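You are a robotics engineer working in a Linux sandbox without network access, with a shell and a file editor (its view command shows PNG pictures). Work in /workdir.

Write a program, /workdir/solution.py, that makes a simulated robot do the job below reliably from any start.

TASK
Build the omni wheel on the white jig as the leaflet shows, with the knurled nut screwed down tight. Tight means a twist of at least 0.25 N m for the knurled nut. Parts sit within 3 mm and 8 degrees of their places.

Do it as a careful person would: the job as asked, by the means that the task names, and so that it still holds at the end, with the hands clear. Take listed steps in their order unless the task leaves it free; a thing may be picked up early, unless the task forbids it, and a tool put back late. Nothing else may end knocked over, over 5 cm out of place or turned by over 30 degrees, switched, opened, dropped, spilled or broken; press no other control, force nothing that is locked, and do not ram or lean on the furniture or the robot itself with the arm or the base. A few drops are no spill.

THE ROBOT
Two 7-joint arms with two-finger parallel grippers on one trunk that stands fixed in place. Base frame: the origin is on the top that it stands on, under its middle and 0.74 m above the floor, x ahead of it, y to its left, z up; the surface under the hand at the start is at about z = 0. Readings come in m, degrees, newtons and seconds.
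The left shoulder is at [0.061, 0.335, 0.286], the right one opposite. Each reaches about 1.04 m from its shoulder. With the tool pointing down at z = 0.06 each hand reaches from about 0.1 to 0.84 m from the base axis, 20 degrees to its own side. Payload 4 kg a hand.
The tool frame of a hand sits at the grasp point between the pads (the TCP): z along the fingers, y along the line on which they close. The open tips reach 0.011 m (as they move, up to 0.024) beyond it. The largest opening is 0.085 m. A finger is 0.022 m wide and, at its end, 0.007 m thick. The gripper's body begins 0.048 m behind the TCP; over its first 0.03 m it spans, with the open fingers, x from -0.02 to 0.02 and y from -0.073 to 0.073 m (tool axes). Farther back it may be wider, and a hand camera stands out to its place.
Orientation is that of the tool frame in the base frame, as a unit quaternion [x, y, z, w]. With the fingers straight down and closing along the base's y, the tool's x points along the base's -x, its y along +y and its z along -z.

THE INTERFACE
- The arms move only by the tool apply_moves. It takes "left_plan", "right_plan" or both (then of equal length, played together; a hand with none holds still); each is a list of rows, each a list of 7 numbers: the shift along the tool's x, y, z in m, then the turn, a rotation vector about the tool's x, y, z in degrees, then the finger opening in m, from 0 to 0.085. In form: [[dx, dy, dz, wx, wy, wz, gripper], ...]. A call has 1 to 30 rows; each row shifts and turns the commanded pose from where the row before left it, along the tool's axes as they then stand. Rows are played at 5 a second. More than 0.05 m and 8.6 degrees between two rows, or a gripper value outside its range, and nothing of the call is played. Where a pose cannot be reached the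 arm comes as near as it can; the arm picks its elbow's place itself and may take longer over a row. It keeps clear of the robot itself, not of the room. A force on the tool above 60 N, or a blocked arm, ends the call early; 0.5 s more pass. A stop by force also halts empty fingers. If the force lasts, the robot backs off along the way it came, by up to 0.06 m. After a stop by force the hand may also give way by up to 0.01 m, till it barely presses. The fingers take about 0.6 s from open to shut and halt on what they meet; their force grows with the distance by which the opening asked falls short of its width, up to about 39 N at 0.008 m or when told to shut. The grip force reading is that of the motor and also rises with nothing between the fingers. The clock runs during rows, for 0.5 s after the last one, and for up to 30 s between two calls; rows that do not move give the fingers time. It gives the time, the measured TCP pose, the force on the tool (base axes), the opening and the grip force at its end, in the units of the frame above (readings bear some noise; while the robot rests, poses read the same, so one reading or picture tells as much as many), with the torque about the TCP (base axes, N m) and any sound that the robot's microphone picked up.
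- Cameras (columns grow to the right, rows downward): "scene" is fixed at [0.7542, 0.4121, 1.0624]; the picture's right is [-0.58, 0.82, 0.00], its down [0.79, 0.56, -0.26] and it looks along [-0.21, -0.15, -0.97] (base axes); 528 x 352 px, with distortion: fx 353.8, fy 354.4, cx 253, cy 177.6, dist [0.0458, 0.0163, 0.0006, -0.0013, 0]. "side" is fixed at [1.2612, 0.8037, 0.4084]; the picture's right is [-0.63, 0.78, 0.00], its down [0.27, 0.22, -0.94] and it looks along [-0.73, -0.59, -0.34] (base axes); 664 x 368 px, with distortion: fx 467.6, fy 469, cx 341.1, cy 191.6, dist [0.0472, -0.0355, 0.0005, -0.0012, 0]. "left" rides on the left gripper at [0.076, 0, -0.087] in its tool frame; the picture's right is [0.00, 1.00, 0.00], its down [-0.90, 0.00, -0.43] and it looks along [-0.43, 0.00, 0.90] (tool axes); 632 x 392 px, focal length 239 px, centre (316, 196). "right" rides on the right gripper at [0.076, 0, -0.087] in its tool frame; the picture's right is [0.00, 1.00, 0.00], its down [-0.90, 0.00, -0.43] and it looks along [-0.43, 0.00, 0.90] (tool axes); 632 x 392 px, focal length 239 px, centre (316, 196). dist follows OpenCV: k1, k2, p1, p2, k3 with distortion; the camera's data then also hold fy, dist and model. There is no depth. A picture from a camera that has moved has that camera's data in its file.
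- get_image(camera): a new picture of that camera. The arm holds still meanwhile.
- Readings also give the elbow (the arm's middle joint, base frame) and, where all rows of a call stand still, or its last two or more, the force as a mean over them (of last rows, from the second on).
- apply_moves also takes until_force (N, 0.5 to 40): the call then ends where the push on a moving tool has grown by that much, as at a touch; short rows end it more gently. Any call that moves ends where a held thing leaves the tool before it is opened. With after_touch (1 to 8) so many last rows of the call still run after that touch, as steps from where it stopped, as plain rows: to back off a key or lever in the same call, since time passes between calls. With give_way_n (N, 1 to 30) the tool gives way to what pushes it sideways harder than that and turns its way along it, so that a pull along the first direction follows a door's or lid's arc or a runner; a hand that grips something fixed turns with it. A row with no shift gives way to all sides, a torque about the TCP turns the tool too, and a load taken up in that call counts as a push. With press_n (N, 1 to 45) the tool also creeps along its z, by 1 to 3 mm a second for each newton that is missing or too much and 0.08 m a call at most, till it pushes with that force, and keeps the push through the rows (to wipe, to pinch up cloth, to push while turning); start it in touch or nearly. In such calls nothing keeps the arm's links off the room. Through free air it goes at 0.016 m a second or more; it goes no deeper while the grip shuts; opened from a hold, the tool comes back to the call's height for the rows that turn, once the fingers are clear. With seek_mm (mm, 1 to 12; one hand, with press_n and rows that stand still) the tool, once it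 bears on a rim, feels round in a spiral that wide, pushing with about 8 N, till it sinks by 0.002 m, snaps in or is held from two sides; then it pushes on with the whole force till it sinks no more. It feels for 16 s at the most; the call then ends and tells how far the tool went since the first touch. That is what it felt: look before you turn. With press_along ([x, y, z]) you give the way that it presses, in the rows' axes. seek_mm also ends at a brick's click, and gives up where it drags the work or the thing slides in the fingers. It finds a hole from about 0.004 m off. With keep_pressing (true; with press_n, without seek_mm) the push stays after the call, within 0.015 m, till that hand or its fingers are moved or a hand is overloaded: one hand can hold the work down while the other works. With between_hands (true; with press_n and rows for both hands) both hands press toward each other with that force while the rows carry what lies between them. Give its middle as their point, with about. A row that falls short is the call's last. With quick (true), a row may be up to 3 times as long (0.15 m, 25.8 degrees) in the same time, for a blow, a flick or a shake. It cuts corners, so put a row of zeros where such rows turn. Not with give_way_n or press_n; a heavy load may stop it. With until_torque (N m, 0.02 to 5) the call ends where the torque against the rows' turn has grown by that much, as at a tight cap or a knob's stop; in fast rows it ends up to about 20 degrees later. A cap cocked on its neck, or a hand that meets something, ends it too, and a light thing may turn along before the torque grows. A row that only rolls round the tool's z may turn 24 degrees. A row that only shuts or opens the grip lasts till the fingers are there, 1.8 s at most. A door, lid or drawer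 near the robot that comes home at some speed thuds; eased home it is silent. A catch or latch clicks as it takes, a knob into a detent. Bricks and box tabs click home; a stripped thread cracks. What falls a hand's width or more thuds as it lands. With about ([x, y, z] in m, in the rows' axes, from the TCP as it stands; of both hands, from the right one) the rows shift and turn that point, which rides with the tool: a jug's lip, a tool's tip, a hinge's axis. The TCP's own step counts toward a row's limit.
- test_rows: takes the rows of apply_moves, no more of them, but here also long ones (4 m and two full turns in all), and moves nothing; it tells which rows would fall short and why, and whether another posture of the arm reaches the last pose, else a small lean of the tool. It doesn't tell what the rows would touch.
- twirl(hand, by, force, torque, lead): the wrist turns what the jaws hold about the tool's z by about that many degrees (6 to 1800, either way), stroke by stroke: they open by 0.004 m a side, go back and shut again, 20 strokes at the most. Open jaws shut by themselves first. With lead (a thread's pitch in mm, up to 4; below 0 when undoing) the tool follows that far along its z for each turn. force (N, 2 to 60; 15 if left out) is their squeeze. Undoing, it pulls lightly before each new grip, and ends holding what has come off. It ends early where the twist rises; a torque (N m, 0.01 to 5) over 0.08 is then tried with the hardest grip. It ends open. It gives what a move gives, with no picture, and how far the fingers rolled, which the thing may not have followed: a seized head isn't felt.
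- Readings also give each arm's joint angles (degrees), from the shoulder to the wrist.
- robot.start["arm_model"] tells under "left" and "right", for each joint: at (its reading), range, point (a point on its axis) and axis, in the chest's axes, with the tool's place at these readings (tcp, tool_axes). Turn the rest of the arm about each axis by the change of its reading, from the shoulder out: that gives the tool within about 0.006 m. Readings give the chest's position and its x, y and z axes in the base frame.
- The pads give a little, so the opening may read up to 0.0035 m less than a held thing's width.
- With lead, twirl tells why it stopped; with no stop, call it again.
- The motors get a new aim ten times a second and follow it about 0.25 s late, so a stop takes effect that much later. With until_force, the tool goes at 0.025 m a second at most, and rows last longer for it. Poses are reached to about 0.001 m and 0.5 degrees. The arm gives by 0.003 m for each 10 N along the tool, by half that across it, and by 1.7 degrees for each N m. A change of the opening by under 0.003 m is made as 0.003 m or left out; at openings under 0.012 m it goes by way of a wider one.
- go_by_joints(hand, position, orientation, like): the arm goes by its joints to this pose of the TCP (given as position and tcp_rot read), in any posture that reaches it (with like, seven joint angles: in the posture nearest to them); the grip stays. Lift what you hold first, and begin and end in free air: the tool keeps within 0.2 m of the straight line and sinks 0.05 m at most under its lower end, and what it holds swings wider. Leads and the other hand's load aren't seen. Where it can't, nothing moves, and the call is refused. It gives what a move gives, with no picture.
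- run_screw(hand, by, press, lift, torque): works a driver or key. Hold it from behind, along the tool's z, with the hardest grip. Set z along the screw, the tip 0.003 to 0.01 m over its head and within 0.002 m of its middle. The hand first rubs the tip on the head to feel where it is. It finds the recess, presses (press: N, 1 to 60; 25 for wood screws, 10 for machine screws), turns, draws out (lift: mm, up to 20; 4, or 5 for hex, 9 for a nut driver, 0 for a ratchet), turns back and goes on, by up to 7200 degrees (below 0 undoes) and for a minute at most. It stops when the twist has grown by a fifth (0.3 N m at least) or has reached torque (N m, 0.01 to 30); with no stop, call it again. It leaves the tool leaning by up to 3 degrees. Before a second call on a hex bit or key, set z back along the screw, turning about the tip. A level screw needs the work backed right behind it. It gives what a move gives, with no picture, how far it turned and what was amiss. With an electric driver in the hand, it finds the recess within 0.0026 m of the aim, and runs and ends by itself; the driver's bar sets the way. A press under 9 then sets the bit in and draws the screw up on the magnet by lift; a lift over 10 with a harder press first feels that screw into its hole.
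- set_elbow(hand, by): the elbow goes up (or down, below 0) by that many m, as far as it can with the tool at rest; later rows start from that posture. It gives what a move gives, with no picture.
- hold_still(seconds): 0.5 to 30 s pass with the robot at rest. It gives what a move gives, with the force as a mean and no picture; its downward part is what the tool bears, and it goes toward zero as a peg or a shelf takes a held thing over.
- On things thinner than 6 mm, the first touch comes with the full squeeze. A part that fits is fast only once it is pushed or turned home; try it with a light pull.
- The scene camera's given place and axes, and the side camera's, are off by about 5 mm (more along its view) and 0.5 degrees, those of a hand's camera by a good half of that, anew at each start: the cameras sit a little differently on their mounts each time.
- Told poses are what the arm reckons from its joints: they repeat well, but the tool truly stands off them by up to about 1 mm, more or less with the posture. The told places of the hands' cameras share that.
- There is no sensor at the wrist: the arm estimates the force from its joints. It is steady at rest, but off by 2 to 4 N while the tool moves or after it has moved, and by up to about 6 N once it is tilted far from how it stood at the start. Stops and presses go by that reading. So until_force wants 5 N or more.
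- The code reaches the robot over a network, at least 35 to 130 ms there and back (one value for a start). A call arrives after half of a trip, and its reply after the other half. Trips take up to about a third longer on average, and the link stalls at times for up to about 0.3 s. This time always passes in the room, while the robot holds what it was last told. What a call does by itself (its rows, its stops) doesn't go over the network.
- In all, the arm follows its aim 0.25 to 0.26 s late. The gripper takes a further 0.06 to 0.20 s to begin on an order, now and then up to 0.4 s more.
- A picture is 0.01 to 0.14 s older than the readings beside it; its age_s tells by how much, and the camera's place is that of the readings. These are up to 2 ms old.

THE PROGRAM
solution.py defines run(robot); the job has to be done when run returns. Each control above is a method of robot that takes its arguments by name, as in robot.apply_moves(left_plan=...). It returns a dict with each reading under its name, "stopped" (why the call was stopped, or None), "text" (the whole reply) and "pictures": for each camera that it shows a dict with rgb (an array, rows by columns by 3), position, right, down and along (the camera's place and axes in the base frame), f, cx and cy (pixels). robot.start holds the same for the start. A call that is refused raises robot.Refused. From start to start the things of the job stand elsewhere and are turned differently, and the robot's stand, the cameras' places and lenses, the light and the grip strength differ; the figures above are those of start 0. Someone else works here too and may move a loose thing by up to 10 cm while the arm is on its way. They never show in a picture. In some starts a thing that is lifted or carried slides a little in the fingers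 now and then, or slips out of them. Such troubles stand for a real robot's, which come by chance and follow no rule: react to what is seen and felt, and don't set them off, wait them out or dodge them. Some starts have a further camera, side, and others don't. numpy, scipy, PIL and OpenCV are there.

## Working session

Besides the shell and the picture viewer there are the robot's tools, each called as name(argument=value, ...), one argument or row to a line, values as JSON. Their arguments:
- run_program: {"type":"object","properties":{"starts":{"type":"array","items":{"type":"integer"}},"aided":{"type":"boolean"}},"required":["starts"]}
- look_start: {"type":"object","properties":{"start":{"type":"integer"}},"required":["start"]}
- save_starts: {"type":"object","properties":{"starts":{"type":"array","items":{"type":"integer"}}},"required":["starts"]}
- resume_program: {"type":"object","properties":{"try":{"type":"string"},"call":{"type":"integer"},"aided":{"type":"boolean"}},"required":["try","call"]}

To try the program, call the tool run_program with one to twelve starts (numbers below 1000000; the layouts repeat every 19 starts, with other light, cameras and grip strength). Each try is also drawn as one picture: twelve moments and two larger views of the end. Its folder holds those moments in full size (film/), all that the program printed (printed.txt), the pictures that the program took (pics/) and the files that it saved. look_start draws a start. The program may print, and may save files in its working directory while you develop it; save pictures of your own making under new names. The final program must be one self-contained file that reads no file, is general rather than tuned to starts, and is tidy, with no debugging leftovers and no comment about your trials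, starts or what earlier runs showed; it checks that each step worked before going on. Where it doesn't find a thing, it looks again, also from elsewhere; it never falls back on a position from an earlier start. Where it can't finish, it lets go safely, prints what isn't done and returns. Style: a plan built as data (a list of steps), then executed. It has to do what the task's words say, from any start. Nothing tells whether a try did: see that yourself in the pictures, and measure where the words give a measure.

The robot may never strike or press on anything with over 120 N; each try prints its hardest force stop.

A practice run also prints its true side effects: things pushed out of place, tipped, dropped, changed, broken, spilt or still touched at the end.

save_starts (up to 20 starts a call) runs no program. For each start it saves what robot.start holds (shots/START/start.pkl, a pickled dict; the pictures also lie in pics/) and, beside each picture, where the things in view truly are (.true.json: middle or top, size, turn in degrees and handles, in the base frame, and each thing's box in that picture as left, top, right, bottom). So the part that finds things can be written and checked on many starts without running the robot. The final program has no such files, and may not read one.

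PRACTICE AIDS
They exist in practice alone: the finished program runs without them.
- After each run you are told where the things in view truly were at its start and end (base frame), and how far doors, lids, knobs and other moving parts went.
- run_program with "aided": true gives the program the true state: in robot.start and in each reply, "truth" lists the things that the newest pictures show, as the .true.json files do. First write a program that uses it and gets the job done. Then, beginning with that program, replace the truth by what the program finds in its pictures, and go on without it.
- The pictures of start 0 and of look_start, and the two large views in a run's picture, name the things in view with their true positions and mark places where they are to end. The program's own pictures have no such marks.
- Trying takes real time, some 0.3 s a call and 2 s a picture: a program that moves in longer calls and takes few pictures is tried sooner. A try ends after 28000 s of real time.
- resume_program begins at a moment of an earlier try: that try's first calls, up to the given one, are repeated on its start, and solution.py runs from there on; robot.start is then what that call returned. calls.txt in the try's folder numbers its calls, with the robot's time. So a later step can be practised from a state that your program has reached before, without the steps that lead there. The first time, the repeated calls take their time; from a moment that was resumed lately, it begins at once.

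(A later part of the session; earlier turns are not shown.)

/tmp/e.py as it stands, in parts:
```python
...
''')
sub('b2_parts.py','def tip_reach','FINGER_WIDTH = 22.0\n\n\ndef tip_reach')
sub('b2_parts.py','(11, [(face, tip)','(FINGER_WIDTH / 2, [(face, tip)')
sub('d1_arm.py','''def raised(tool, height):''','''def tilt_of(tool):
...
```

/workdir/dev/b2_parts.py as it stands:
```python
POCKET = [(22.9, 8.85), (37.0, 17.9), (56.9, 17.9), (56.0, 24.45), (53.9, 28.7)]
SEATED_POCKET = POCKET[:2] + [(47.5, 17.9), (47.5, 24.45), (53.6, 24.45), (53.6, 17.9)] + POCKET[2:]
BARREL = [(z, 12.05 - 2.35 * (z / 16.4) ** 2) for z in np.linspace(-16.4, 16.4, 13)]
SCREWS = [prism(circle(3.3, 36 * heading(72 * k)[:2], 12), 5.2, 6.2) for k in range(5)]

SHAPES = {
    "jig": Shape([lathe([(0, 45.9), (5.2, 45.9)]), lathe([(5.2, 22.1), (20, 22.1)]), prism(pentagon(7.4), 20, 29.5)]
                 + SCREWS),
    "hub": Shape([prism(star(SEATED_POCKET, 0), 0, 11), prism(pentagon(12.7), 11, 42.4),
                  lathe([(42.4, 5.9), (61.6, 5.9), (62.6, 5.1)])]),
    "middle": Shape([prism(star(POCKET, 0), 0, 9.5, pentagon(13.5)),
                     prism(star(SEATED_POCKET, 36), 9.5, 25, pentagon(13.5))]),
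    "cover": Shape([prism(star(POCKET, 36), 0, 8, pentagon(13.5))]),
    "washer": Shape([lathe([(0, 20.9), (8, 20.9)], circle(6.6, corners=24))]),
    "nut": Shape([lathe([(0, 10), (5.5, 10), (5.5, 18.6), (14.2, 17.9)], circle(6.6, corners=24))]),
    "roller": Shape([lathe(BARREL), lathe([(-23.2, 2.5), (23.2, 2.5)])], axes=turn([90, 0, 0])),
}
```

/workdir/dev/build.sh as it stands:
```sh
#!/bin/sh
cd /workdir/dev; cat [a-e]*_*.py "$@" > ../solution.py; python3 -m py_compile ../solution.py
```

```bash
cd /workdir/dev; sed -i "s/sub('b2_parts.py','def tip_reach'/sub('c1_vision.py','def tip_reach'/; s/sub('b2_parts.py','(11, /sub('c1_vision.py','(11, /" /tmp/e.py; PYTHONPATH=. python3 /tmp/e.py && sh build.sh z_dev.py; cat c1_vision.py c2_finding.py
```

```text
# ---------------------------------------------------------------- the gripper's shape

FINGER_WIDTH = 22.0


def tip_reach(opening):
    """How far the finger tips reach beyond the TCP; they move on an arc."""
    return 0.011 + 0.05715 * (np.sqrt(1 - (opening / 2 / 0.05715 - 0.096) ** 2) - 0.7627)


def gripper_blocks(opening):
    """The gripper as convex blocks in the tool frame, each given by its corners."""
    face, tip = opening / 2 / MM, tip_reach(opening) / MM
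    sections = [  # half width in x, then corners in (y, z)
        (FINGER_WIDTH / 2, [(face, tip), (face + 6.5, tip), (face, tip - 38), (face + 6.5, tip - 38)]),
        (7.5, [(face + 6, tip - 6.5), (face + 13, tip - 6.5), (face, tip - 45), (face + 13, tip - 45)]),
        (19.5, [(face, tip - 39), (face + 14, tip - 39), (6, -85), (20, -85)]),
        (13.5, [(face + 10, tip - 40), (face + 31, tip - 44), (face + 31, tip - 55), (66, -74), (40, -80)]),
    ]
    blocks = [[(x, side * y, z) for x in (-half, half) for y, z in corners]
              for half, corners in sections for side in (-1, 1)]
    blocks.append([(x, y, z) for x, z in ((-20, -48), (20, -48), (-37, -78), (37, -78)) for y in (-35, 35)])
    return [np.array(block) * MM for block in blocks]


# ---------------------------------------------------------------- pictures

GOOD_FIT, SURE_FIT = 0.3, 0.52


def camera_of(picture):
    axes = np.array([picture["right"], picture["down"], picture["along"]]).T
    return pose(picture["position"], Rotation.from_matrix(axes).as_matrix())


class View:
    """One picture with its camera. A hand's camera is placed by the tool's pose, and the gripper is masked."""

    def __init__(self, picture, arm=None):
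        self.rgb = np.asarray(picture["rgb"], np.float32)
        self.light = (self.rgb / 255) ** 2.2
        self.focal = np.array([picture["f"], picture.get("fy", picture["f"])])
        self.centre = np.array([picture["cx"], picture["cy"]]) - 0.5
        self.bend = np.asarray(picture.get("dist", np.zeros(5)), float)
        self.told = arm.tool @ arm.camera if arm else camera_of(picture)
        self.correct(arm.mount if arm else np.zeros(6))
        self.clear = np.zeros(self.rgb.shape[:2], np.uint8)
        self.clear[2:-2, 2:-2] = 1
        if arm:
            self.tool, self.opening = arm.tool, arm.width
            for block in gripper_blocks(arm.width):
                self.cover(carry(arm.tool, block), margin=2 if arm.mount.any() else 10)

    def colours(self):
        return colours_of(self)

    def correct(self, mount):
        """Applies how the camera truly sits: a shift and a turn, in its own axes."""
        self.camera = self.told @ pose(mount[:3], turn(mount[3:]))
        self.eye = self.camera[:3, 3]

    def project(self, points):
        local = (points - self.eye) @ self.camera[:3, :3]
        flat = np.clip(local[..., :2] / np.maximum(local[..., 2:], 1e-4), -50, 50)
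        if self.bend.any():
            k1, k2, p1, p2, k3 = self.bend
            x, y = flat[..., 0], flat[..., 1]
            r2 = np.minimum(x * x + y * y, 1.5)
            flat = flat * (1 + r2 * (k1 + r2 * (k2 + r2 * k3)))[..., None] + np.stack(
                [2 * p1 * x * y + p2 * (r2 + 2 * x * x), p1 * (r2 + 2 * y * y) + 2 * p2 * x * y], -1)
        return flat * self.focal + self.centre

    def cover(self, corners, margin):
        """Marks what a convex thing with these corners hides."""
        hull = cv2.convexHull(np.round(self.project(corners)).astype(np.int32))
        cv2.fillConvexPoly(self.clear, hull, 0)
        cv2.polylines(self.clear, [hull], True, 0, 2 * margin)

    @staticmethod
    def sample(image, pixels, smooth=cv2.INTER_LINEAR):
        """The image's values at these pixels (any shape by 2); zero outside it."""
        flat = pixels.reshape(-1, 2).astype(np.float32)
        rows = np.resize(flat, (len(flat) // 512 + 1, 512, 2))
        values = cv2.remap(image, rows, None, smooth).reshape(-1, *image.shape[2:])
        return values[:len(flat)].reshape(pixels.shape[:-1] + image.shape[2:])

    def shows(self, points, things=()):
        """Which points are in the picture and hidden neither by the gripper nor by these (shape, pose)."""
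        seen = self.sample(self.clear, self.project(points), cv2.INTER_NEAREST) > 0
        steps = np.r_[np.arange(0.7, 20, 0.9), np.arange(20, 80, 2.0)][:, None] * MM
        for shape, where in things:
            local = carry(inverse(where), points[seen])
            rays = unit(carry(inverse(where), self.eye) - local)
            seen[seen] = ~shape.holds(local[:, None] + rays[:, None] * steps).any(1)
        return seen


class Edges:
    """The edges of a shape that a view should show, and the picture's edges that lie near each of them."""
    STEP = 0.5

    def __init__(self, view, shape, where, axes, spread, others):
        rotation = where[:3, :3]
        to_eye = carry(inverse(where), view.eye) - shape.points
        front_a, front_b = (shape.face_a * to_eye).sum(1) > 0, (shape.face_b * to_eye).sum(1) > 0
        use = np.flatnonzero((front_a != front_b) | (shape.sharp & front_a))
        lifted = shape.points[use] + 0.45 * MM * unit(shape.face_a[use] + shape.face_b[use])
        use = use[view.shows(carry(where, lifted), [(shape, where), *others])]
        points = carry(where, shape.points[use])
        pixels = view.project(points)
        along = unit(view.project(points + shape.tangents[use] @ rotation.T * 0.1 * MM) - pixels)
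        across = along[:, ::-1] * [1, -1]
        arms = points - carry(where, shape.middle)
        moves = [np.broadcast_to(axis, arms.shape) for axis in axes.T]
        moves += [np.cross(axis, arms) * np.radians(1) for axis in axes.T]
        self.gain = np.stack([((view.project(points + 0.01 * move * size) - pixels) * across).sum(1) * 100
                              for move, size in zip(moves, spread)], 1)
        self.view, self.local, self.pixels, self.along, self.across = view, shape.points[use], pixels, along, across

    def search(self, reach):
        """Finds the strongest steps in colour within so many pixels across each edge."""
        offsets = np.arange(-reach - 1.5, reach + 1.6, self.STEP)
        lines = self.pixels[:, None] + self.across[:, None] * offsets[:, None]
        colour = sum(View.sample(self.view.light, lines + self.along[:, None] * side, cv2.INTER_CUBIC)
                     for side in (-1, 0, 1)) / 3
        slope = length(colour[:, 2:] - colour[:, :-2])
        contrast = slope / (colour[:, 1:-1].mean(2) + 0.04)
        before, here, after = slope[:, :-2], slope[:, 1:-1], slope[:, 2:]
        peak = (here > before) & (here >= after) & (View.sample(self.view.clear, lines[:, 2:-2]) > 0)
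        strength = peak * contrast[:, 1:-1] ** 2 / (contrast[:, 1:-1] ** 2 + 0.35 ** 2)
        place = offsets[2:-2] + self.STEP * (before - after) / np.minimum(2 * (before + after - 2 * here), -1e-6)
        best = np.argsort(-strength, axis=1)[:, :7]
        self.found, self.strength = np.take_along_axis(place, best, 1), np.take_along_axis(strength, best, 1)


class Fit:
    """The pose near a guess at which a shape's edges lie on the edges in the views.

    spread tells how uncertain the guess is: three shifts (mm) and three turns along the given axes.
    """

    def __init__(self, views, shape, guess, spread, axes=np.eye(3), others=()):
        self.views, self.shape, self.guess, self.axes, self.others = views, shape, guess, axes, others
        self.spread = np.array(spread, float) * [MM, MM, MM, 1, 1, 1]
        self.state, self.quality, self.pose, self.count = np.zeros(6), 0.0, guess, 0
        for wide, blurs in ((True, (1.5, 1.0)), (False, (1.2, 0.9, 0.7)), (False, (0.7, 0.6, 0.6))):
            if not self._look(wide):
                self.quality = 0.0
                return
            step = self._scan() if wide else np.zeros(6)
            for blur in blurs:
                step = self._refine(step, blur)
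            self.state = self.state + step
            self.pose = self._pose_at(self.state)
            self.quality = float(self._match(step, 0.8).max(1).mean())

    def _pose_at(self, state):
        change = state * self.spread
        pivot = carry(self.guess, self.shape.middle)
        return pose(pivot + self.axes @ change[:3], turn(self.axes @ change[3:])) @ shifted(self.guess, -pivot)

    def _look(self, wide):
        self.edges = [Edges(view, self.shape, self.pose, self.axes, self.spread, self.others) for view in self.views]
        self.edges = [edges for edges in self.edges if len(edges.pixels)]
        self.count = sum(len(edges.pixels) for edges in self.edges)
        if self.count < 30:
            return False
        self.gain = np.concatenate([edges.gain for edges in self.edges])
        self.reach = int(np.clip(3 * np.percentile(length(self.gain), 90), 4, 30)) if wide else 4
        for edges in self.edges:
            edges.search(self.reach)
        self.found = np.concatenate([edges.found for edges in self.edges])
        self.strength = np.concatenate([edges.strength for edges in self.edges])
        return True

    def _match(self, step, blur):
        return self.strength * np.exp(-0.5 * ((self.found - (self.gain @ step)[:, None]) / blur) ** 2)

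    def _scan(self):
        """Tries many poses, then more round the best ones."""
        random = np.random.default_rng(0)
        rows = random.permutation(self.count)[:400]
        offsets = np.arange(-self.reach, self.reach + 0.1, Edges.STEP)
        trials = random.normal(size=(2500, 6)) * 1.3
        for blur, keep, jitter in ((max(1.5, self.reach / 9), 40, 0.3), (1.4, 15, 0.12), (1.0, 1, 0.0)):
            miss = (self.found[rows, None] - offsets[:, None]) / blur
            table = (self.strength[rows, None] * np.exp(-0.5 * miss ** 2)).max(2)
            column = np.round((trials @ self.gain[rows].T + self.reach) / Edges.STEP).astype(int)
            score = table[np.arange(len(rows)), np.clip(column, 0, len(offsets) - 1)].mean(1)
            best = trials[np.argsort(0.003 * (trials ** 2).sum(1) - score)[:keep]]
            trials = np.r_[best, np.repeat(best, 1200 // keep, 0) + random.normal(size=(1200, 6)) * jitter]
        return best[0]

    def _refine(self, step, blur):
        for _ in range(3):
            match = self._match(step, blur)
            self.weight = match.max(1)
            self.target = np.take_along_axis(self.found, match.argmax(1)[:, None], 1)[:, 0]
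            pull = self.gain.T * self.weight
            self.sureness = pull @ self.gain + np.eye(6)
            step = np.linalg.solve(self.sureness, pull @ self.target - self.state)
        return step


def likeliest(expected, *others):
    """The fit from the expected pose, unless another one is clearly better."""
    return max([expected, *others], key=lambda fit: fit.quality + 0.06 * (fit is expected))


# ---------------------------------------------------------------- finding things by colour and outline

Look = namedtuple("Look", "colour height turns")
LOOKS = {  # the height (mm) at which the outline lies, and the turns that look different
    "jig": Look("white", 5, [0]),
    "hub": Look("white", 9, range(0, 72, 8)),
    "middle": Look("red", 19, range(0, 72, 8)),
    "cover": Look("blue", 6, range(0, 72, 8)),
    "washer": Look("yellow", 6, [0]),
    "nut": Look("yellow", 10, [0]),
    "roller": Look("black", 17, range(0, 180, 15)),
}
DISCS = ("washer", "nut")
Sighting = namedtuple("Sighting", "score kind pose view")


def colours_of(view):
    """How much each pixel has of each colour that matters, judged against the green of the table."""
    logs = np.log(cv2.GaussianBlur(view.rgb, (0, 0), 0.6) + 12)
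    hue, light = logs[..., ::2] - logs[..., 1:2], logs.mean(2)
    green, usual = np.array([-0.22, -0.19]), 5.0
    for _ in range(3):
        table = (length(hue - green) < 0.12) & (view.clear > 0) & (light > 4.2)
        if table.any():
            green, usual = np.median(hue[table], 0), np.median(light[table])
    hue, light = hue - green, light - usual
    redder, bluer = hue[..., 0], hue[..., 1]
    colours = {
        "table": ramp(length(hue), 0.18, 0.11) * ramp(light, -1.3, -0.9) * ramp(light, 0.5, 0.35),
        "wood": ramp(length(hue - [0.35, -0.1]), 0.2, 0.12) * ramp(light, -0.8, -0.4),
        "white": ramp(length(hue - [0.2, 0.16]), 0.2, 0.13) * ramp(light, -0.15, 0.15),
        "black": ramp(length(hue - [0.23, 0.13]), 0.28, 0.18) * ramp(light, -0.1, -0.35),
        "red": ramp(redder, 0.35, 0.55) * ramp(bluer, -0.3, -0.15),
        "blue": ramp(bluer - redder, 0.1, 0.25) * ramp(bluer, 0.1, 0.2),
        "yellow": ramp(bluer, -0.15, -0.3) * ramp(redder, 0.0, 0.1),
    }
    glint = 0.6 * colours["white"]
    colours["red"], colours["blue"] = np.maximum(colours["red"], glint), np.maximum(colours["blue"], glint)
    colours["yellow"] = np.maximum(colours["yellow"], glint + 0.6 * colours["wood"])
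    colours["ground"] = np.maximum(colours["table"], colours["wood"])
    return {name: (image * view.clear).astype(np.float32) for name, image in colours.items()}


def has_its_colour(view, kind, where, others=()):
    """Whether a part's colour shows where the part is thought to be. White in the shade can't be told."""
    points, colour = carry(where, SHAPES[kind].body[::3]), LOOKS[kind].colour
    shares = View.sample(view.colours[colour], view.project(points[view.shows(points, others)]))
    return colour == "white" or shares.sum() > 0.5 * len(shares)


class Chart:
    """A grid over the part of the room that the arms reach, onto which pictures are laid."""

    def __init__(self, cell):
        self.cell = cell
        x, y = np.meshgrid(np.arange(-0.2, 1.2, cell), np.arange(-0.5, 0.5, cell))
        self.points = np.stack([x, y, 0 * x], -1)

    def lay(self, view, names, height):
        pixels = view.project(self.points + UP * height).astype(np.float32)
        return [cv2.remap(view.colours[name], pixels, None, cv2.INTER_LINEAR) for name in names]

    def room_in(self, mask):
        """How far each cell of a mask lies from its border."""
        return cv2.distanceTransform(mask.astype(np.uint8), cv2.DIST_L2, 3) * self.cell

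    def stencil(self, radius, yaw):
        """The points of a square patch of the grid, as a thing that is turned by yaw has them."""
        ticks = np.arange(-int(radius / self.cell), int(radius / self.cell) + 1) * self.cell
        x, y = np.meshgrid(ticks, ticks)
        return np.stack([x, y, 0 * x], -1) @ turn(UP * yaw)

    def matches(self, own, ground, stencils, least):
        """(score, pose) where own colour fills a stencil's inside and the ground shows round it."""
        def share(image, mask):
            return cv2.filter2D(image, -1, mask.astype(np.float32) / mask.sum(), borderType=cv2.BORDER_CONSTANT)

        best, yaws = np.zeros_like(own), np.zeros_like(own)
        for yaw, inside, outside in stencils:
            score = share(own, inside) * share(ground, outside)
            yaws[score > best] = yaw
            best = np.maximum(best, score)
        peaks = (best > least) & (best == cv2.dilate(best, np.ones((9, 9))))
        found = [(float(score), level(*point, yaw)) for score, point, yaw in zip(best[peaks], self.points[peaks], yaws[peaks])]
        return sorted(found, key=lambda match: -match[0])


FINE, COARSE = Chart(0.002), Chart(0.005)


@functools.lru_cache(maxsize=None)
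def stencils_of(kind):
    shape, stencils = SHAPES[kind], []
    for yaw in LOOKS[kind].turns:
        points = FINE.stencil(shape.radius + 0.014, yaw)
        inside = np.any([shape.holds(points + UP * z) for z in np.linspace(*shape.extent[:, 2], 15)[1:-1]], 0)
        if kind == "roller":
            inside &= np.abs(points[..., 1]) < 0.016
        apart = FINE.room_in(~inside)
        outside = (apart > 0.0025) & (apart < 0.011)
        if kind in ("middle", "washer", "nut"):
            outside &= length(points) > shape.radius
        stencils.append((yaw, inside, outside))
    return stencils


def sightings(views, kinds, least=0.3):
    """Where these views seem to show parts of these kinds, the likeliest first."""
    found = []
    for view in views:
        for kind in kinds:
            look = LOOKS[kind]
            own, ground = FINE.lay(view, (look.colour, "ground" if kind == "roller" else "table"), look.height * MM)
            found += [Sighting(score, kind, where, view)
                      for score, where in FINE.matches(own, ground * (1 - own), stencils_of(kind), least)]
    return sorted(found, key=lambda sighting: -sighting.score)


def seen_as(views, colour, height=0.0):
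    """For each view, how much each cell of the coarse chart has of a colour."""
    return np.array([COARSE.lay(view, [colour], height)[0] for view in views])


def find_leaflet(views, facing):
    """Points on the leaflet and its stand. It faces a given place, and is known by its edge on the table."""
    width, depth, height, lean = 0.42, 0.193, 0.265, 0.135
    table = seen_as(views, "table").max(0)
    paper = seen_as(views, "white").max(0) * (1 - table)
    stencils = []
    for yaw in range(0, 360, 2):
        x, y, _ = np.moveaxis(COARSE.stencil(width / 2 + 0.04, yaw), -1, 0)
        beyond = np.maximum(np.abs(x) - width / 2, -y)
        stencils.append((yaw, (beyond < 0) & (y < 0.05), (beyond > 0) & (beyond < 0.02) & (y < 0.04)))
    face = box((-width / 2, width / 2), (0, 0), (0, height), 0.01)
    face[:, 1] = face[:, 2] * lean / height
    for _, where in COARSE.matches(paper, table, stencils, 0.3):
        if carry(inverse(where), facing)[1] < -0.05:
            print("leaflet", _, carry(where, np.array([0, depth / 2, 0])).round(3), yaw_of(where))  # dev
            return carry(where, np.r_[face, box((-width / 2, width / 2), (lean, depth), (0, 0.2), 0.02)])
    return None


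def find_tray(views):
    """Points that fill the wooden tray."""
    wood = (seen_as(views, "wood", 0.012).max(0) > 0.5) & (seen_as(views, "table", 0.012).max(0) < 0.5)
    outlines, _ = cv2.findContours(wood.astype(np.uint8), cv2.RETR_EXTERNAL, cv2.CHAIN_APPROX_SIMPLE)
    inside = np.zeros(wood.shape, np.uint8)
    for outline in sorted(outlines, key=cv2.contourArea)[-1:]:
        if cv2.contourArea(outline) * COARSE.cell ** 2 > 0.005:
            cv2.fillConvexPoly(inside, cv2.convexHull(outline), 1)
    return np.concatenate([COARSE.points[inside > 0] + UP * z for z in (0.008, 0.02)])
```

```bash
cd /workdir/dev; cat d1_arm.py d2_room.py e1_grips.py
```

```text
# ---------------------------------------------------------------- the arm

def tool_axes(yaw, lean=(0, 0)):
    """yaw tells where the tool's x (the camera's side) points, lean which way and how far the fingers lean."""
    return turn([lean[1], -lean[0], 0]) @ turn(UP * yaw) @ np.diag([1.0, -1.0, -1.0])


def backed(tool, distance):
    return shifted(tool, -tool[:3, 2] * distance)


def tilt_of(tool):
    return angle_between(tool[:3, 2], -UP)


def raised(tool, height):
    return shifted(tool, UP * max(0.0, height - tool[2, 3]))


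class Arm:
    """One arm: its readings, its reach, and moves to poses of the tool."""
    HAND_LENGTH, NEAREST, FARTHEST, MOST_ROLL = 0.3095, 0.252, 0.718, 115.0

    def __init__(self, robot, hand):
        self.robot, self.hand, self.side = robot, hand, 1 if hand == "left" else -1
        self.shoulder = np.array([0.061, 0.335 * self.side, 0.286])
        self.read(robot.start)
        self.camera, self.mount = inverse(self.tool) @ camera_of(robot.start["pictures"][hand]), np.zeros(6)
        self.aim, self.opening, self.holding = self.tool, WIDE, None

    def read(self, reply):
        self.tool = pose(reply[self.hand + "_position"], Rotation.from_quat(reply[self.hand + "_tcp_rot"]).as_matrix())
        self.width = reply[self.hand + "_grip_width"]
        self.roll = reply[self.hand + "_joint angles"][6]
        self.reply = reply

    def look(self):
        return View(self.robot.get_image(camera=self.hand)["pictures"][self.hand], self)

    def to_wrist(self, tool):
        return backed(tool, self.HAND_LENGTH)[:3, 3] - self.shoulder

    def reaches(self, tool, spare=0.0):
        to_wrist = self.to_wrist(tool)
        return self.NEAREST + spare <= length(to_wrist) <= self.FARTHEST - spare and length(to_wrist[:2]) > 0.15

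    def stance(self, tool, roll=0.0):
        """Position, yaw and lean. The yaw is counted so that the last joint stays in its range, near this roll."""
        lean = unit(tool[:2, 2]) * tilt_of(tool)
        yaw = bearing(turn([-lean[1], lean[0], 0]) @ tool[:3, 0])
        expected = bearing(self.to_wrist(tool)) - self.side * roll
        return np.r_[tool[:3, 3], expected + wrap(yaw - expected), lean]

    def can_stand(self, tool):
        roll = self.stance(tool)[3] - bearing(self.to_wrist(tool))
        return self.reaches(tool) and abs(roll) <= self.MOST_ROLL

    def swing(self, tool):
        """How far the hand has to turn to get to this pose."""
        return abs(self.stance(tool)[3] - self.stance(self.aim, self.roll)[3])

    def way(self, goals, pace):
        """The poses, one for each row, that lead through these goals with a halt at each."""
        poses, here = [], self.stance(self.aim, self.roll)
        for goal in goals:
            there = self.stance(goal)
            if abs(wrap(there[3] - here[3])) < 8:
                there[3] = here[3] + wrap(there[3] - here[3])
            rows = max(1, int(np.ceil(max(length(there[:3] - here[:3]) / pace, length(there[3:] - here[3:]) / 7.5))))
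            poses += [pose(s[:3], tool_axes(s[3], s[4:])) for s in np.linspace(here, there, rows + 1)[1:]] + [goal]
            here = there
        return poses

    def ways_to(self, goal):
        """Lists of goals that lead to this one: the low and straight ones first, then higher ones and detours."""
        start, end = self.stance(self.aim, self.roll), self.stance(goal)
        across, half = np.cross(UP, unit((end - start)[:3] * [1, 1, 0])), (start + end) / 2
        choices = itertools.product(np.arange(0.03, 0.36, 0.015), (0, 0.08, -0.08, 0.16, -0.16))
        for height, detour in sorted(choices, key=lambda choice: choice[0] + abs(choice[1])):
            first, last = (raised(tool, height) for tool in (self.aim, goal))
            bend = pose((first[:3, 3] + last[:3, 3]) / 2 + across * detour, tool_axes(half[3], half[4:]))
            needed = height > start[2], detour != 0, height > end[2], True
            yield list(itertools.compress((first, bend, last, goal), needed))

    def play(self, rows, aim=None, **options):
        """Plays rows that lead to this aim. Without one, or after a stop, the arm aims at where it has got to."""
        plan = [[*map(float, row), self.opening] for row in rows]
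        self.read(self.robot.apply_moves(**{self.hand + "_plan": plan}, **options))
        stopped = self.reply["stopped"]
        self.aim = self.tool if stopped or aim is None else aim
        if self.holding and (self.width < self.holding - 5 * MM or "left the tool" in (stopped or "")):
            self.holding = None
            print("   ", stopped, self.tool[:3, 3], self.width, self.reply["t"])  # dev
            raise Trouble("the part slipped out of the fingers")
        return stopped

    def move(self, *goals, pace=0.04, touching=False):
        """Moves through these poses. Unless it may be touching something, the tool has to get there."""
        poses = [self.aim] + self.way(goals, pace)
        steps = [inverse(a) @ b for a, b in zip(poses, poses[1:])]
        rows = [[*step[:3, 3], *turn_of(step[:3, :3])] for step in steps]
        for first in range(0, len(rows), 30):
            stopped = self.play(rows[first:first + 30], poses[min(first + 30, len(rows))])
            if stopped:
                raise Trouble(f"a move was stopped: {stopped}")
        if not touching:
            if not alike(self.aim, self.tool, 5 * MM, 3):
                self.aim = self.tool
                raise Trouble("the hand didn't get where it was sent")
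            self.settle(0.7)

    def settle(self, share):
        """Rows only tell steps, so the pose aimed at drifts: in free air the reading corrects it."""
        miss = inverse(self.aim) @ self.tool
        self.aim = self.aim @ pose(miss[:3, 3] * share, turn(turn_of(miss[:3, :3]) * share))

    def grip(self, opening):
        self.opening, self.holding = float(np.clip(opening, 0, WIDE)), None
        self.play([np.zeros(6)] * 2, self.aim)

    def twirl(self, turns, pitch, twist):
        """Turns a nut, and ends open. Tells whether it stopped the wrist with the twist asked for."""
        self.read(self.robot.twirl(hand=self.hand, by=360 * turns, force=15, torque=twist, lead=pitch / MM))
        self.aim, self.opening, self.holding = self.tool, min(self.width, WIDE), None
        print("    twirl", round(360 * turns), twist, [self.reply[k] for k in ("stopped", "t", "fingers rolled", "strokes", self.hand + "_force")])  # dev
        return "torque asked" in (self.reply["stopped"] or "")


# ---------------------------------------------------------------- the things on the table, and ways between them

class Thing:
    """A part or the jig. Once built in, it has a seat on another thing."""

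    def __init__(self, kind, where):
        self.kind, self.shape, self.pose, self.home = kind, SHAPES[kind], where, where
        self.base = self.seat = None

    @property
    def place(self):
        return self.pose[:3, 3]

    def cloud(self):
        return carry(self.pose, np.r_[self.shape.points[::2], self.shape.body])

    def odd_lies(self):
        """How a part that has fallen may lie near its noted place: poses, each with the spread for a fit."""
        flat = level(*self.place, yaw_of(self.pose))
        if self.kind == "roller":
            return [(flat @ pose(axes=turn([tilt, 0, 0])), (3, 3, 3, 7, 0, 7)) for tilt in range(-30, 31, 15)]
        if self.kind in DISCS and self.place[2] < 0.03:
            on_rim = pose(UP * self.shape.radius, turn([90, 0, 0])) @ pose(-self.shape.middle)
            middle = carry(self.pose, self.shape.middle)
            return [(level(*middle[:2], 0, yaw) @ on_rim, (5, 5, 0.3, 0, 0, 8)) for yaw in range(0, 360, 20)]
        return [(shifted(flat, UP * rise * MM), (4, 4, 4, 5, 5, 5)) for rise in (0, 12, 24)]


class Solid:
    """Convex blocks that move with the tool."""

    def __init__(self, blocks):
        self.blocks, self.corners = blocks, np.concatenate(blocks)
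        self.planes = [np.unique(ConvexHull(block).equations.round(6), axis=0) for block in blocks]

    def gap(self, tool, obstacles):
        """The least room left to the table and to obstacles (points, each with its own margin)."""
        local = carry(inverse(tool), obstacles[:, :3])
        near = ((local > self.corners.min(0) - 0.05) & (local < self.corners.max(0) + 0.05)).all(1)
        gaps = [((local[near] @ planes[:, :3].T + planes[:, 3]).max(1) - obstacles[near, 3]).min(initial=0.03)
                for planes in self.planes]
        return min(*gaps, carry(tool, self.corners)[:, 2].min())


@functools.lru_cache(maxsize=None)
def bare_hand(opening):
    camera, wrist = box((0.03, 0.1), (-0.03, 0.03), (-0.125, -0.072), 1), box((-0.045, 0.045), (-0.045, 0.045), (-0.35, -0.085), 1)
    return Solid(gripper_blocks(opening) + [camera, wrist])


def hand_solid(opening, load=None):
    """The hand, and with it the outline of a load given as (shape, pose in the hand)."""
    hand = bare_hand(round(opening, 3))
    if load is None:
        return hand
    shape = load[0]
    outline = box(*shape.extent.T, 1) if shape is SHAPES["roller"] else post((0, 0), shape.radius, *shape.extent[:, 2])
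    return Solid(hand.blocks + [carry(load[1], outline)])


def with_margin(points, margin):
    return np.c_[points, np.full(len(points), margin)]


def post(middle, radius, bottom, top):
    """Points on an upright cylinder."""
    ring = circle(radius, middle, 20)
    return np.concatenate([np.c_[ring, np.full(len(ring), z)] for z in np.linspace(bottom, top, 2 + int((top - bottom) / 0.015))])


ROBOT_POSTS = np.r_[post((0.06, 0.33), 0.048, 0, 0.25), post((0.06, -0.33), 0.048, 0, 0.25),
                    post((0.02, 0), 0.05, 0, 0.1), post((0.02, 0), 0.025, 0.1, 0.5)]


class Room:
    """What is known of the table: things, the leaflet on its stand and the roller tray."""

    def __init__(self):
        self.things, self.leaflet, self.tray = [], np.zeros((0, 3)), np.zeros((0, 3))
        self.space, self.bumps = np.zeros(COARSE.points.shape[:2]), []

    @property
    def jig(self):
        return self.things[0]

    def loose(self, kind=None):
        return [thing for thing in self.things if thing.base is None and thing.kind != "jig" and kind in (None, thing.kind)]

    def built(self, kind=None):
        return [thing for thing in self.things if (thing.base or thing.kind == "jig") and kind in (None, thing.kind)]

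    def thing_at(self, kind, where):
        """The loose thing of a kind that is noted near a pose, or else a new one there."""
        near = [thing for thing in self.loose(kind) if length(thing.place - where[:3, 3]) < 0.02]
        if not near:
            self.things.append(Thing(kind, where))
        return near[0] if near else self.things[-1]

    def survey(self, views, wanted):
        """Finds the loose parts of a list of kinds, and what else is on the table. Tells whether all were found."""
        leaflet = find_leaflet(views, self.jig.place)
        self.leaflet = self.leaflet if leaflet is None else leaflet
        table, self.tray = seen_as(views, "table").max(0) > 0.5, find_tray(views)
        self.things, missing = self.built(), list(wanted)
        for sighting in sightings(views, set(wanted), 0.45):
            thing = self.identify(sighting) if missing else None
            if thing and thing.kind in missing:
                missing.remove(thing.kind)
                self.things.append(thing)
                table |= length((COARSE.points - thing.place)[..., :2]) < thing.shape.radius + 0.01
        self.space = COARSE.room_in(cv2.morphologyEx(table.astype(np.uint8), cv2.MORPH_CLOSE, np.ones((3, 3))))
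        print("survey", missing, [(t.kind, *(t.place * 1000).round().astype(int).tolist(), round(yaw_of(t.pose))) for t in self.loose()])  # dev
        return not missing

    def identify(self, sighting):
        """The new thing that a sighting shows, if it is none of the known ones and its edges bear it out."""
        _, kind, where, view = sighting
        place, radius = where[:3, 3], SHAPES[kind].radius
        if (any(length((thing.place - place)[:2]) < max(radius, thing.shape.radius) for thing in self.things)
                or not view.shows(place[None] + UP * LOOKS[kind].height * MM,
                                  [(thing.shape, thing.pose) for thing in self.things])[0]):
            return None
        if kind == "roller":
            in_tray = (length((self.tray - place)[:, :2]) < 0.008).any()
            where = shifted(where, UP * (0.018 if in_tray else 0.012))
        guesses = [(kind, where)]
        if kind == "middle":  # its two layers of arms look alike from above
            guesses.append((kind, where @ level(yaw=36)))
        if kind in DISCS:
            guesses = [(disc, where) for disc in DISCS]
        fits = [(kind, Fit([view], SHAPES[kind], guess, (3, 3, 0.5, 0, 0, 5 * (kind not in DISCS))))
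                for kind, guess in guesses]
        kind, fit = max(fits, key=lambda pair: pair[1].quality)
        print("     id", [(k, round(f.quality, 2)) for k, f in fits]) if len(fits) > 1 else 0  # dev
        return Thing(kind, level(*fit.pose[:2, 3], where[2, 3], yaw_of(fit.pose))) if fit.quality > GOOD_FIT else None

    def free_spots(self, thing, near):
        """Places on the table where a thing can be put down, the nearest first."""
        radius = thing.shape.radius
        spots = COARSE.points[::3, ::3][self.space[::3, ::3] > radius + 0.025]
        others = np.concatenate([other.cloud() for other in self.things if other is not thing])
        for spot in sorted(spots, key=lambda spot: length(spot - near)):
            if (length(spot - self.jig.place) > radius + 0.1
                    and length((others - spot)[:, :2]).min() > radius + 0.025):
                yield spot

    def update(self, thing, where):
        """Notes a new pose of a thing, and of the rollers that it bears."""
        thing.pose = where
        for roller in self.built("roller"):
            if roller.base is thing:
                roller.pose = where @ roller.seat

    def around(self, thing):
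        """The shapes and poses of the other things that may hide this one."""
        return [(other.shape, other.pose) for other in self.things
                if other is not thing and length(other.place - thing.place) < 0.16]

    def bumps_at(self, tool):
        """How often the fingers have met something near this pose, with the jaws standing the same way."""
        return sum(length((bump - tool)[:3, 3]) < 0.03 and abs(bump[:3, 1] @ tool[:3, 1]) > 0.7 for bump in self.bumps)

    def obstacles(self, without=None, tray=True, margin=0.01):
        """Points that the hand must stay off, each with a margin: none for parts, this one for what is less sure."""
        clouds = [thing.cloud() for thing in self.things if thing is not without] + [self.tray] * tray
        return np.r_[with_margin(np.concatenate(clouds + [np.zeros((0, 3))]), 0.0),
                     with_margin(np.r_[self.leaflet, ROBOT_POSTS], margin)]

    def route(self, arm, goal, solid, without=None):
        """Goals for the arm that lead to this one past the things in the way, with as much room as can be had."""
        def clear(tool):
            wanted = min(room, *(gap + widening * length(tool[:3, 3] - place) for place, gap in ends))
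            return arm.reaches(tool, spare=-0.006) and solid.gap(tool, obstacles) > wanted - 0.001

        for room, widening, margin in ((0.012, 0.2, 0.01), (0.012, 0.0, 0.01), (0.002, 0.0, 0.005)):
            obstacles = self.obstacles(without, margin=margin)
            ends = [(end[:3, 3], solid.gap(end, obstacles)) for end in (arm.aim, goal)]
            for goals in arm.ways_to(goal):
                if all(map(clear, arm.way(goals, 0.012))):
                    return goals
        raise Trouble("there is no free way")


# ---------------------------------------------------------------- how each part is held and where it goes (mm)

# A grasp: the tool's pose on the part, the part's width there, how wide the fingers open to get there,
# and whether the part can be built in as it is then held. If not, it is put down and taken anew.
Grasp = namedtuple("Grasp", "tool width opening builds")
MOST_TILT = 63
ANY_TILT = range(-45, MOST_TILT + 1, 3)


def pinches(point, way, width, depth, room, tilts, builds=True):
    """Grasps that reach so deep under a point of a part's top, with the tool's x pointing this way."""
    for tilt in tilts:
        # A tilted finger dips into the part with one corner; that corner's cut is centred on the point.
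        axes, slope, sign = tool_axes(way, heading(way)[:2] * tilt), np.tan(np.radians(abs(tilt))), np.copysign(1, tilt)
        behind = depth * slope
        ahead = min(FINGER_WIDTH * np.hypot(1, slope) - behind, depth / max(slope, 1e-6))
        tips = point - UP * depth + sign * (axes[:, 0] * FINGER_WIDTH - heading(way) * (ahead - behind)) / 2
        yield Grasp(backed(pose(tips * MM, axes), tip_reach(width * MM)), width * MM, (width + room) * MM,
                    builds and tilt == 0)


def hub_grasps():
    for angle, flip in itertools.product(range(0, 360, 72), (90, -90)):
        yield from pinches(1.5 * heading(angle) + UP * 42.4, angle + flip, 28.5, 20, 20, ANY_TILT)


def plate_grasps(top, depth, most_tilt):
    """Upright fingers wedge into two pockets. Tilted ones would ride up there, so they take the neck of an arm."""
    slight, steep = range(-most_tilt, most_tilt + 1, 3), [tilt for tilt in ANY_TILT if abs(tilt) >= 30]
    for angle, flip in itertools.product(range(0, 360, 72), (0, 180)):
        yield from pinches(10.6 * heading(angle + 36) + UP * top, angle + 36 + flip, 48.5, depth, 22, slight)
        yield from pinches(32.1 * heading(angle) + UP * top, angle + flip, 13.8, 6.3, 9, steep)


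def disc_grasps(top, width, depth):
    for way in range(0, 360, 15):
        yield from pinches(UP * top, way, width, depth, 16, ANY_TILT)


def roller_grasps():
    """The fingers take the barrel, leaning round it if need be; where they can't get at it, the ends of the axle."""
    for way, tilt in itertools.product((90, -90), ANY_TILT):
        axes, depth = tool_axes(way, heading(way + 90)[:2] * tilt), 6 * MM * (1 - abs(tilt) / 75)
        yield Grasp(backed(pose(axes=axes), tip_reach(24 * MM) - depth), 24 * MM, 30.5 * MM, True)
    for way in (0, 180):
        yield from pinches(UP * 6, way, 46.4, 12, 10, ANY_TILT, builds=False)


GRASPS = {
    "hub": list(hub_grasps()),
    "middle": list(plate_grasps(25, 12, 18)),
    "cover": list(plate_grasps(8, 6.3, 9)),
    "washer": list(disc_grasps(8, 41.8, 6.3)),
    "nut": list(disc_grasps(14.2, 37.6, 9.5)),
    "roller": list(roller_grasps()),
}


# How a part goes in: the poses on its seat that are alike, how high over it and how far aside the hand looks from,
# the heights at which it feels for a hindrance, how it wiggles then (x, y, turn), and how far the fingers let go.
Way = namedtuple("Way", "turns hover aside stages wiggle release")
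FIFTHS, ANY_TURN = [level(yaw=yaw) for yaw in range(0, 360, 72)], [level(yaw=yaw) for yaw in range(0, 360, 15)]
LEANING = [pose(axes=turn([0, 18, 0])) @ level(yaw=yaw) for yaw in (0, 180)]
WAYS = {
    "hub": Way(FIFTHS, 25, 0, (12, 6, 0), (1.2, 1.2, 3), 12),
    "roller": Way(LEANING, 45, 0, (15, 9, 3, 0), (1.0, 1.6, 0), 6),
    "middle": Way(FIFTHS, 64, 60, (54, 47, 34, 28, 12, 5, 0), (1.2, 1.2, 2), 8),
    "cover": Way(FIFTHS, 40, 60, (29, 22, 12, 6, 3, 0), (1.2, 1.2, 2), 4),
    "washer": Way(ANY_TURN, 32, 35, (21, 15, 8, 0), (1.5, 1.5, 0), 10),
    "nut": Way(ANY_TURN, 16, 35, (5,), (0, 0, 0), 10),
}

Step = namedtuple("Step", "name action kind base seat")


def roller_steps(base, first_pocket, height):
    return [Step(f"roller {k + 1} in the {base} plate", "build", "roller", base,
                 level(yaw=first_pocket + 72 * k) @ level(50.55 * MM, 0, height * MM)) for k in range(5)]


PLAN = [
    Step("jig and parts found", "prepare", None, None, None),
    Step("hub plate on the jig", "build", "hub", "jig", level(z=20 * MM)),
    *roller_steps("hub", 0, 8),
    Step("middle plate on the hub", "build", "middle", "hub", level(z=11 * MM)),
    *roller_steps("middle", 36, 22),
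    Step("cover plate on the middle plate", "build", "cover", "middle", level(z=25 * MM)),
    Step("washer on the stud", "build", "washer", "hub", level(z=44 * MM)),
    Step("nut started on the stud", "start_nut", "nut", "hub", level(z=61 * MM)),
    Step("nut screwed down tight", "tighten", None, "hub", level(z=52 * MM)),
]
```

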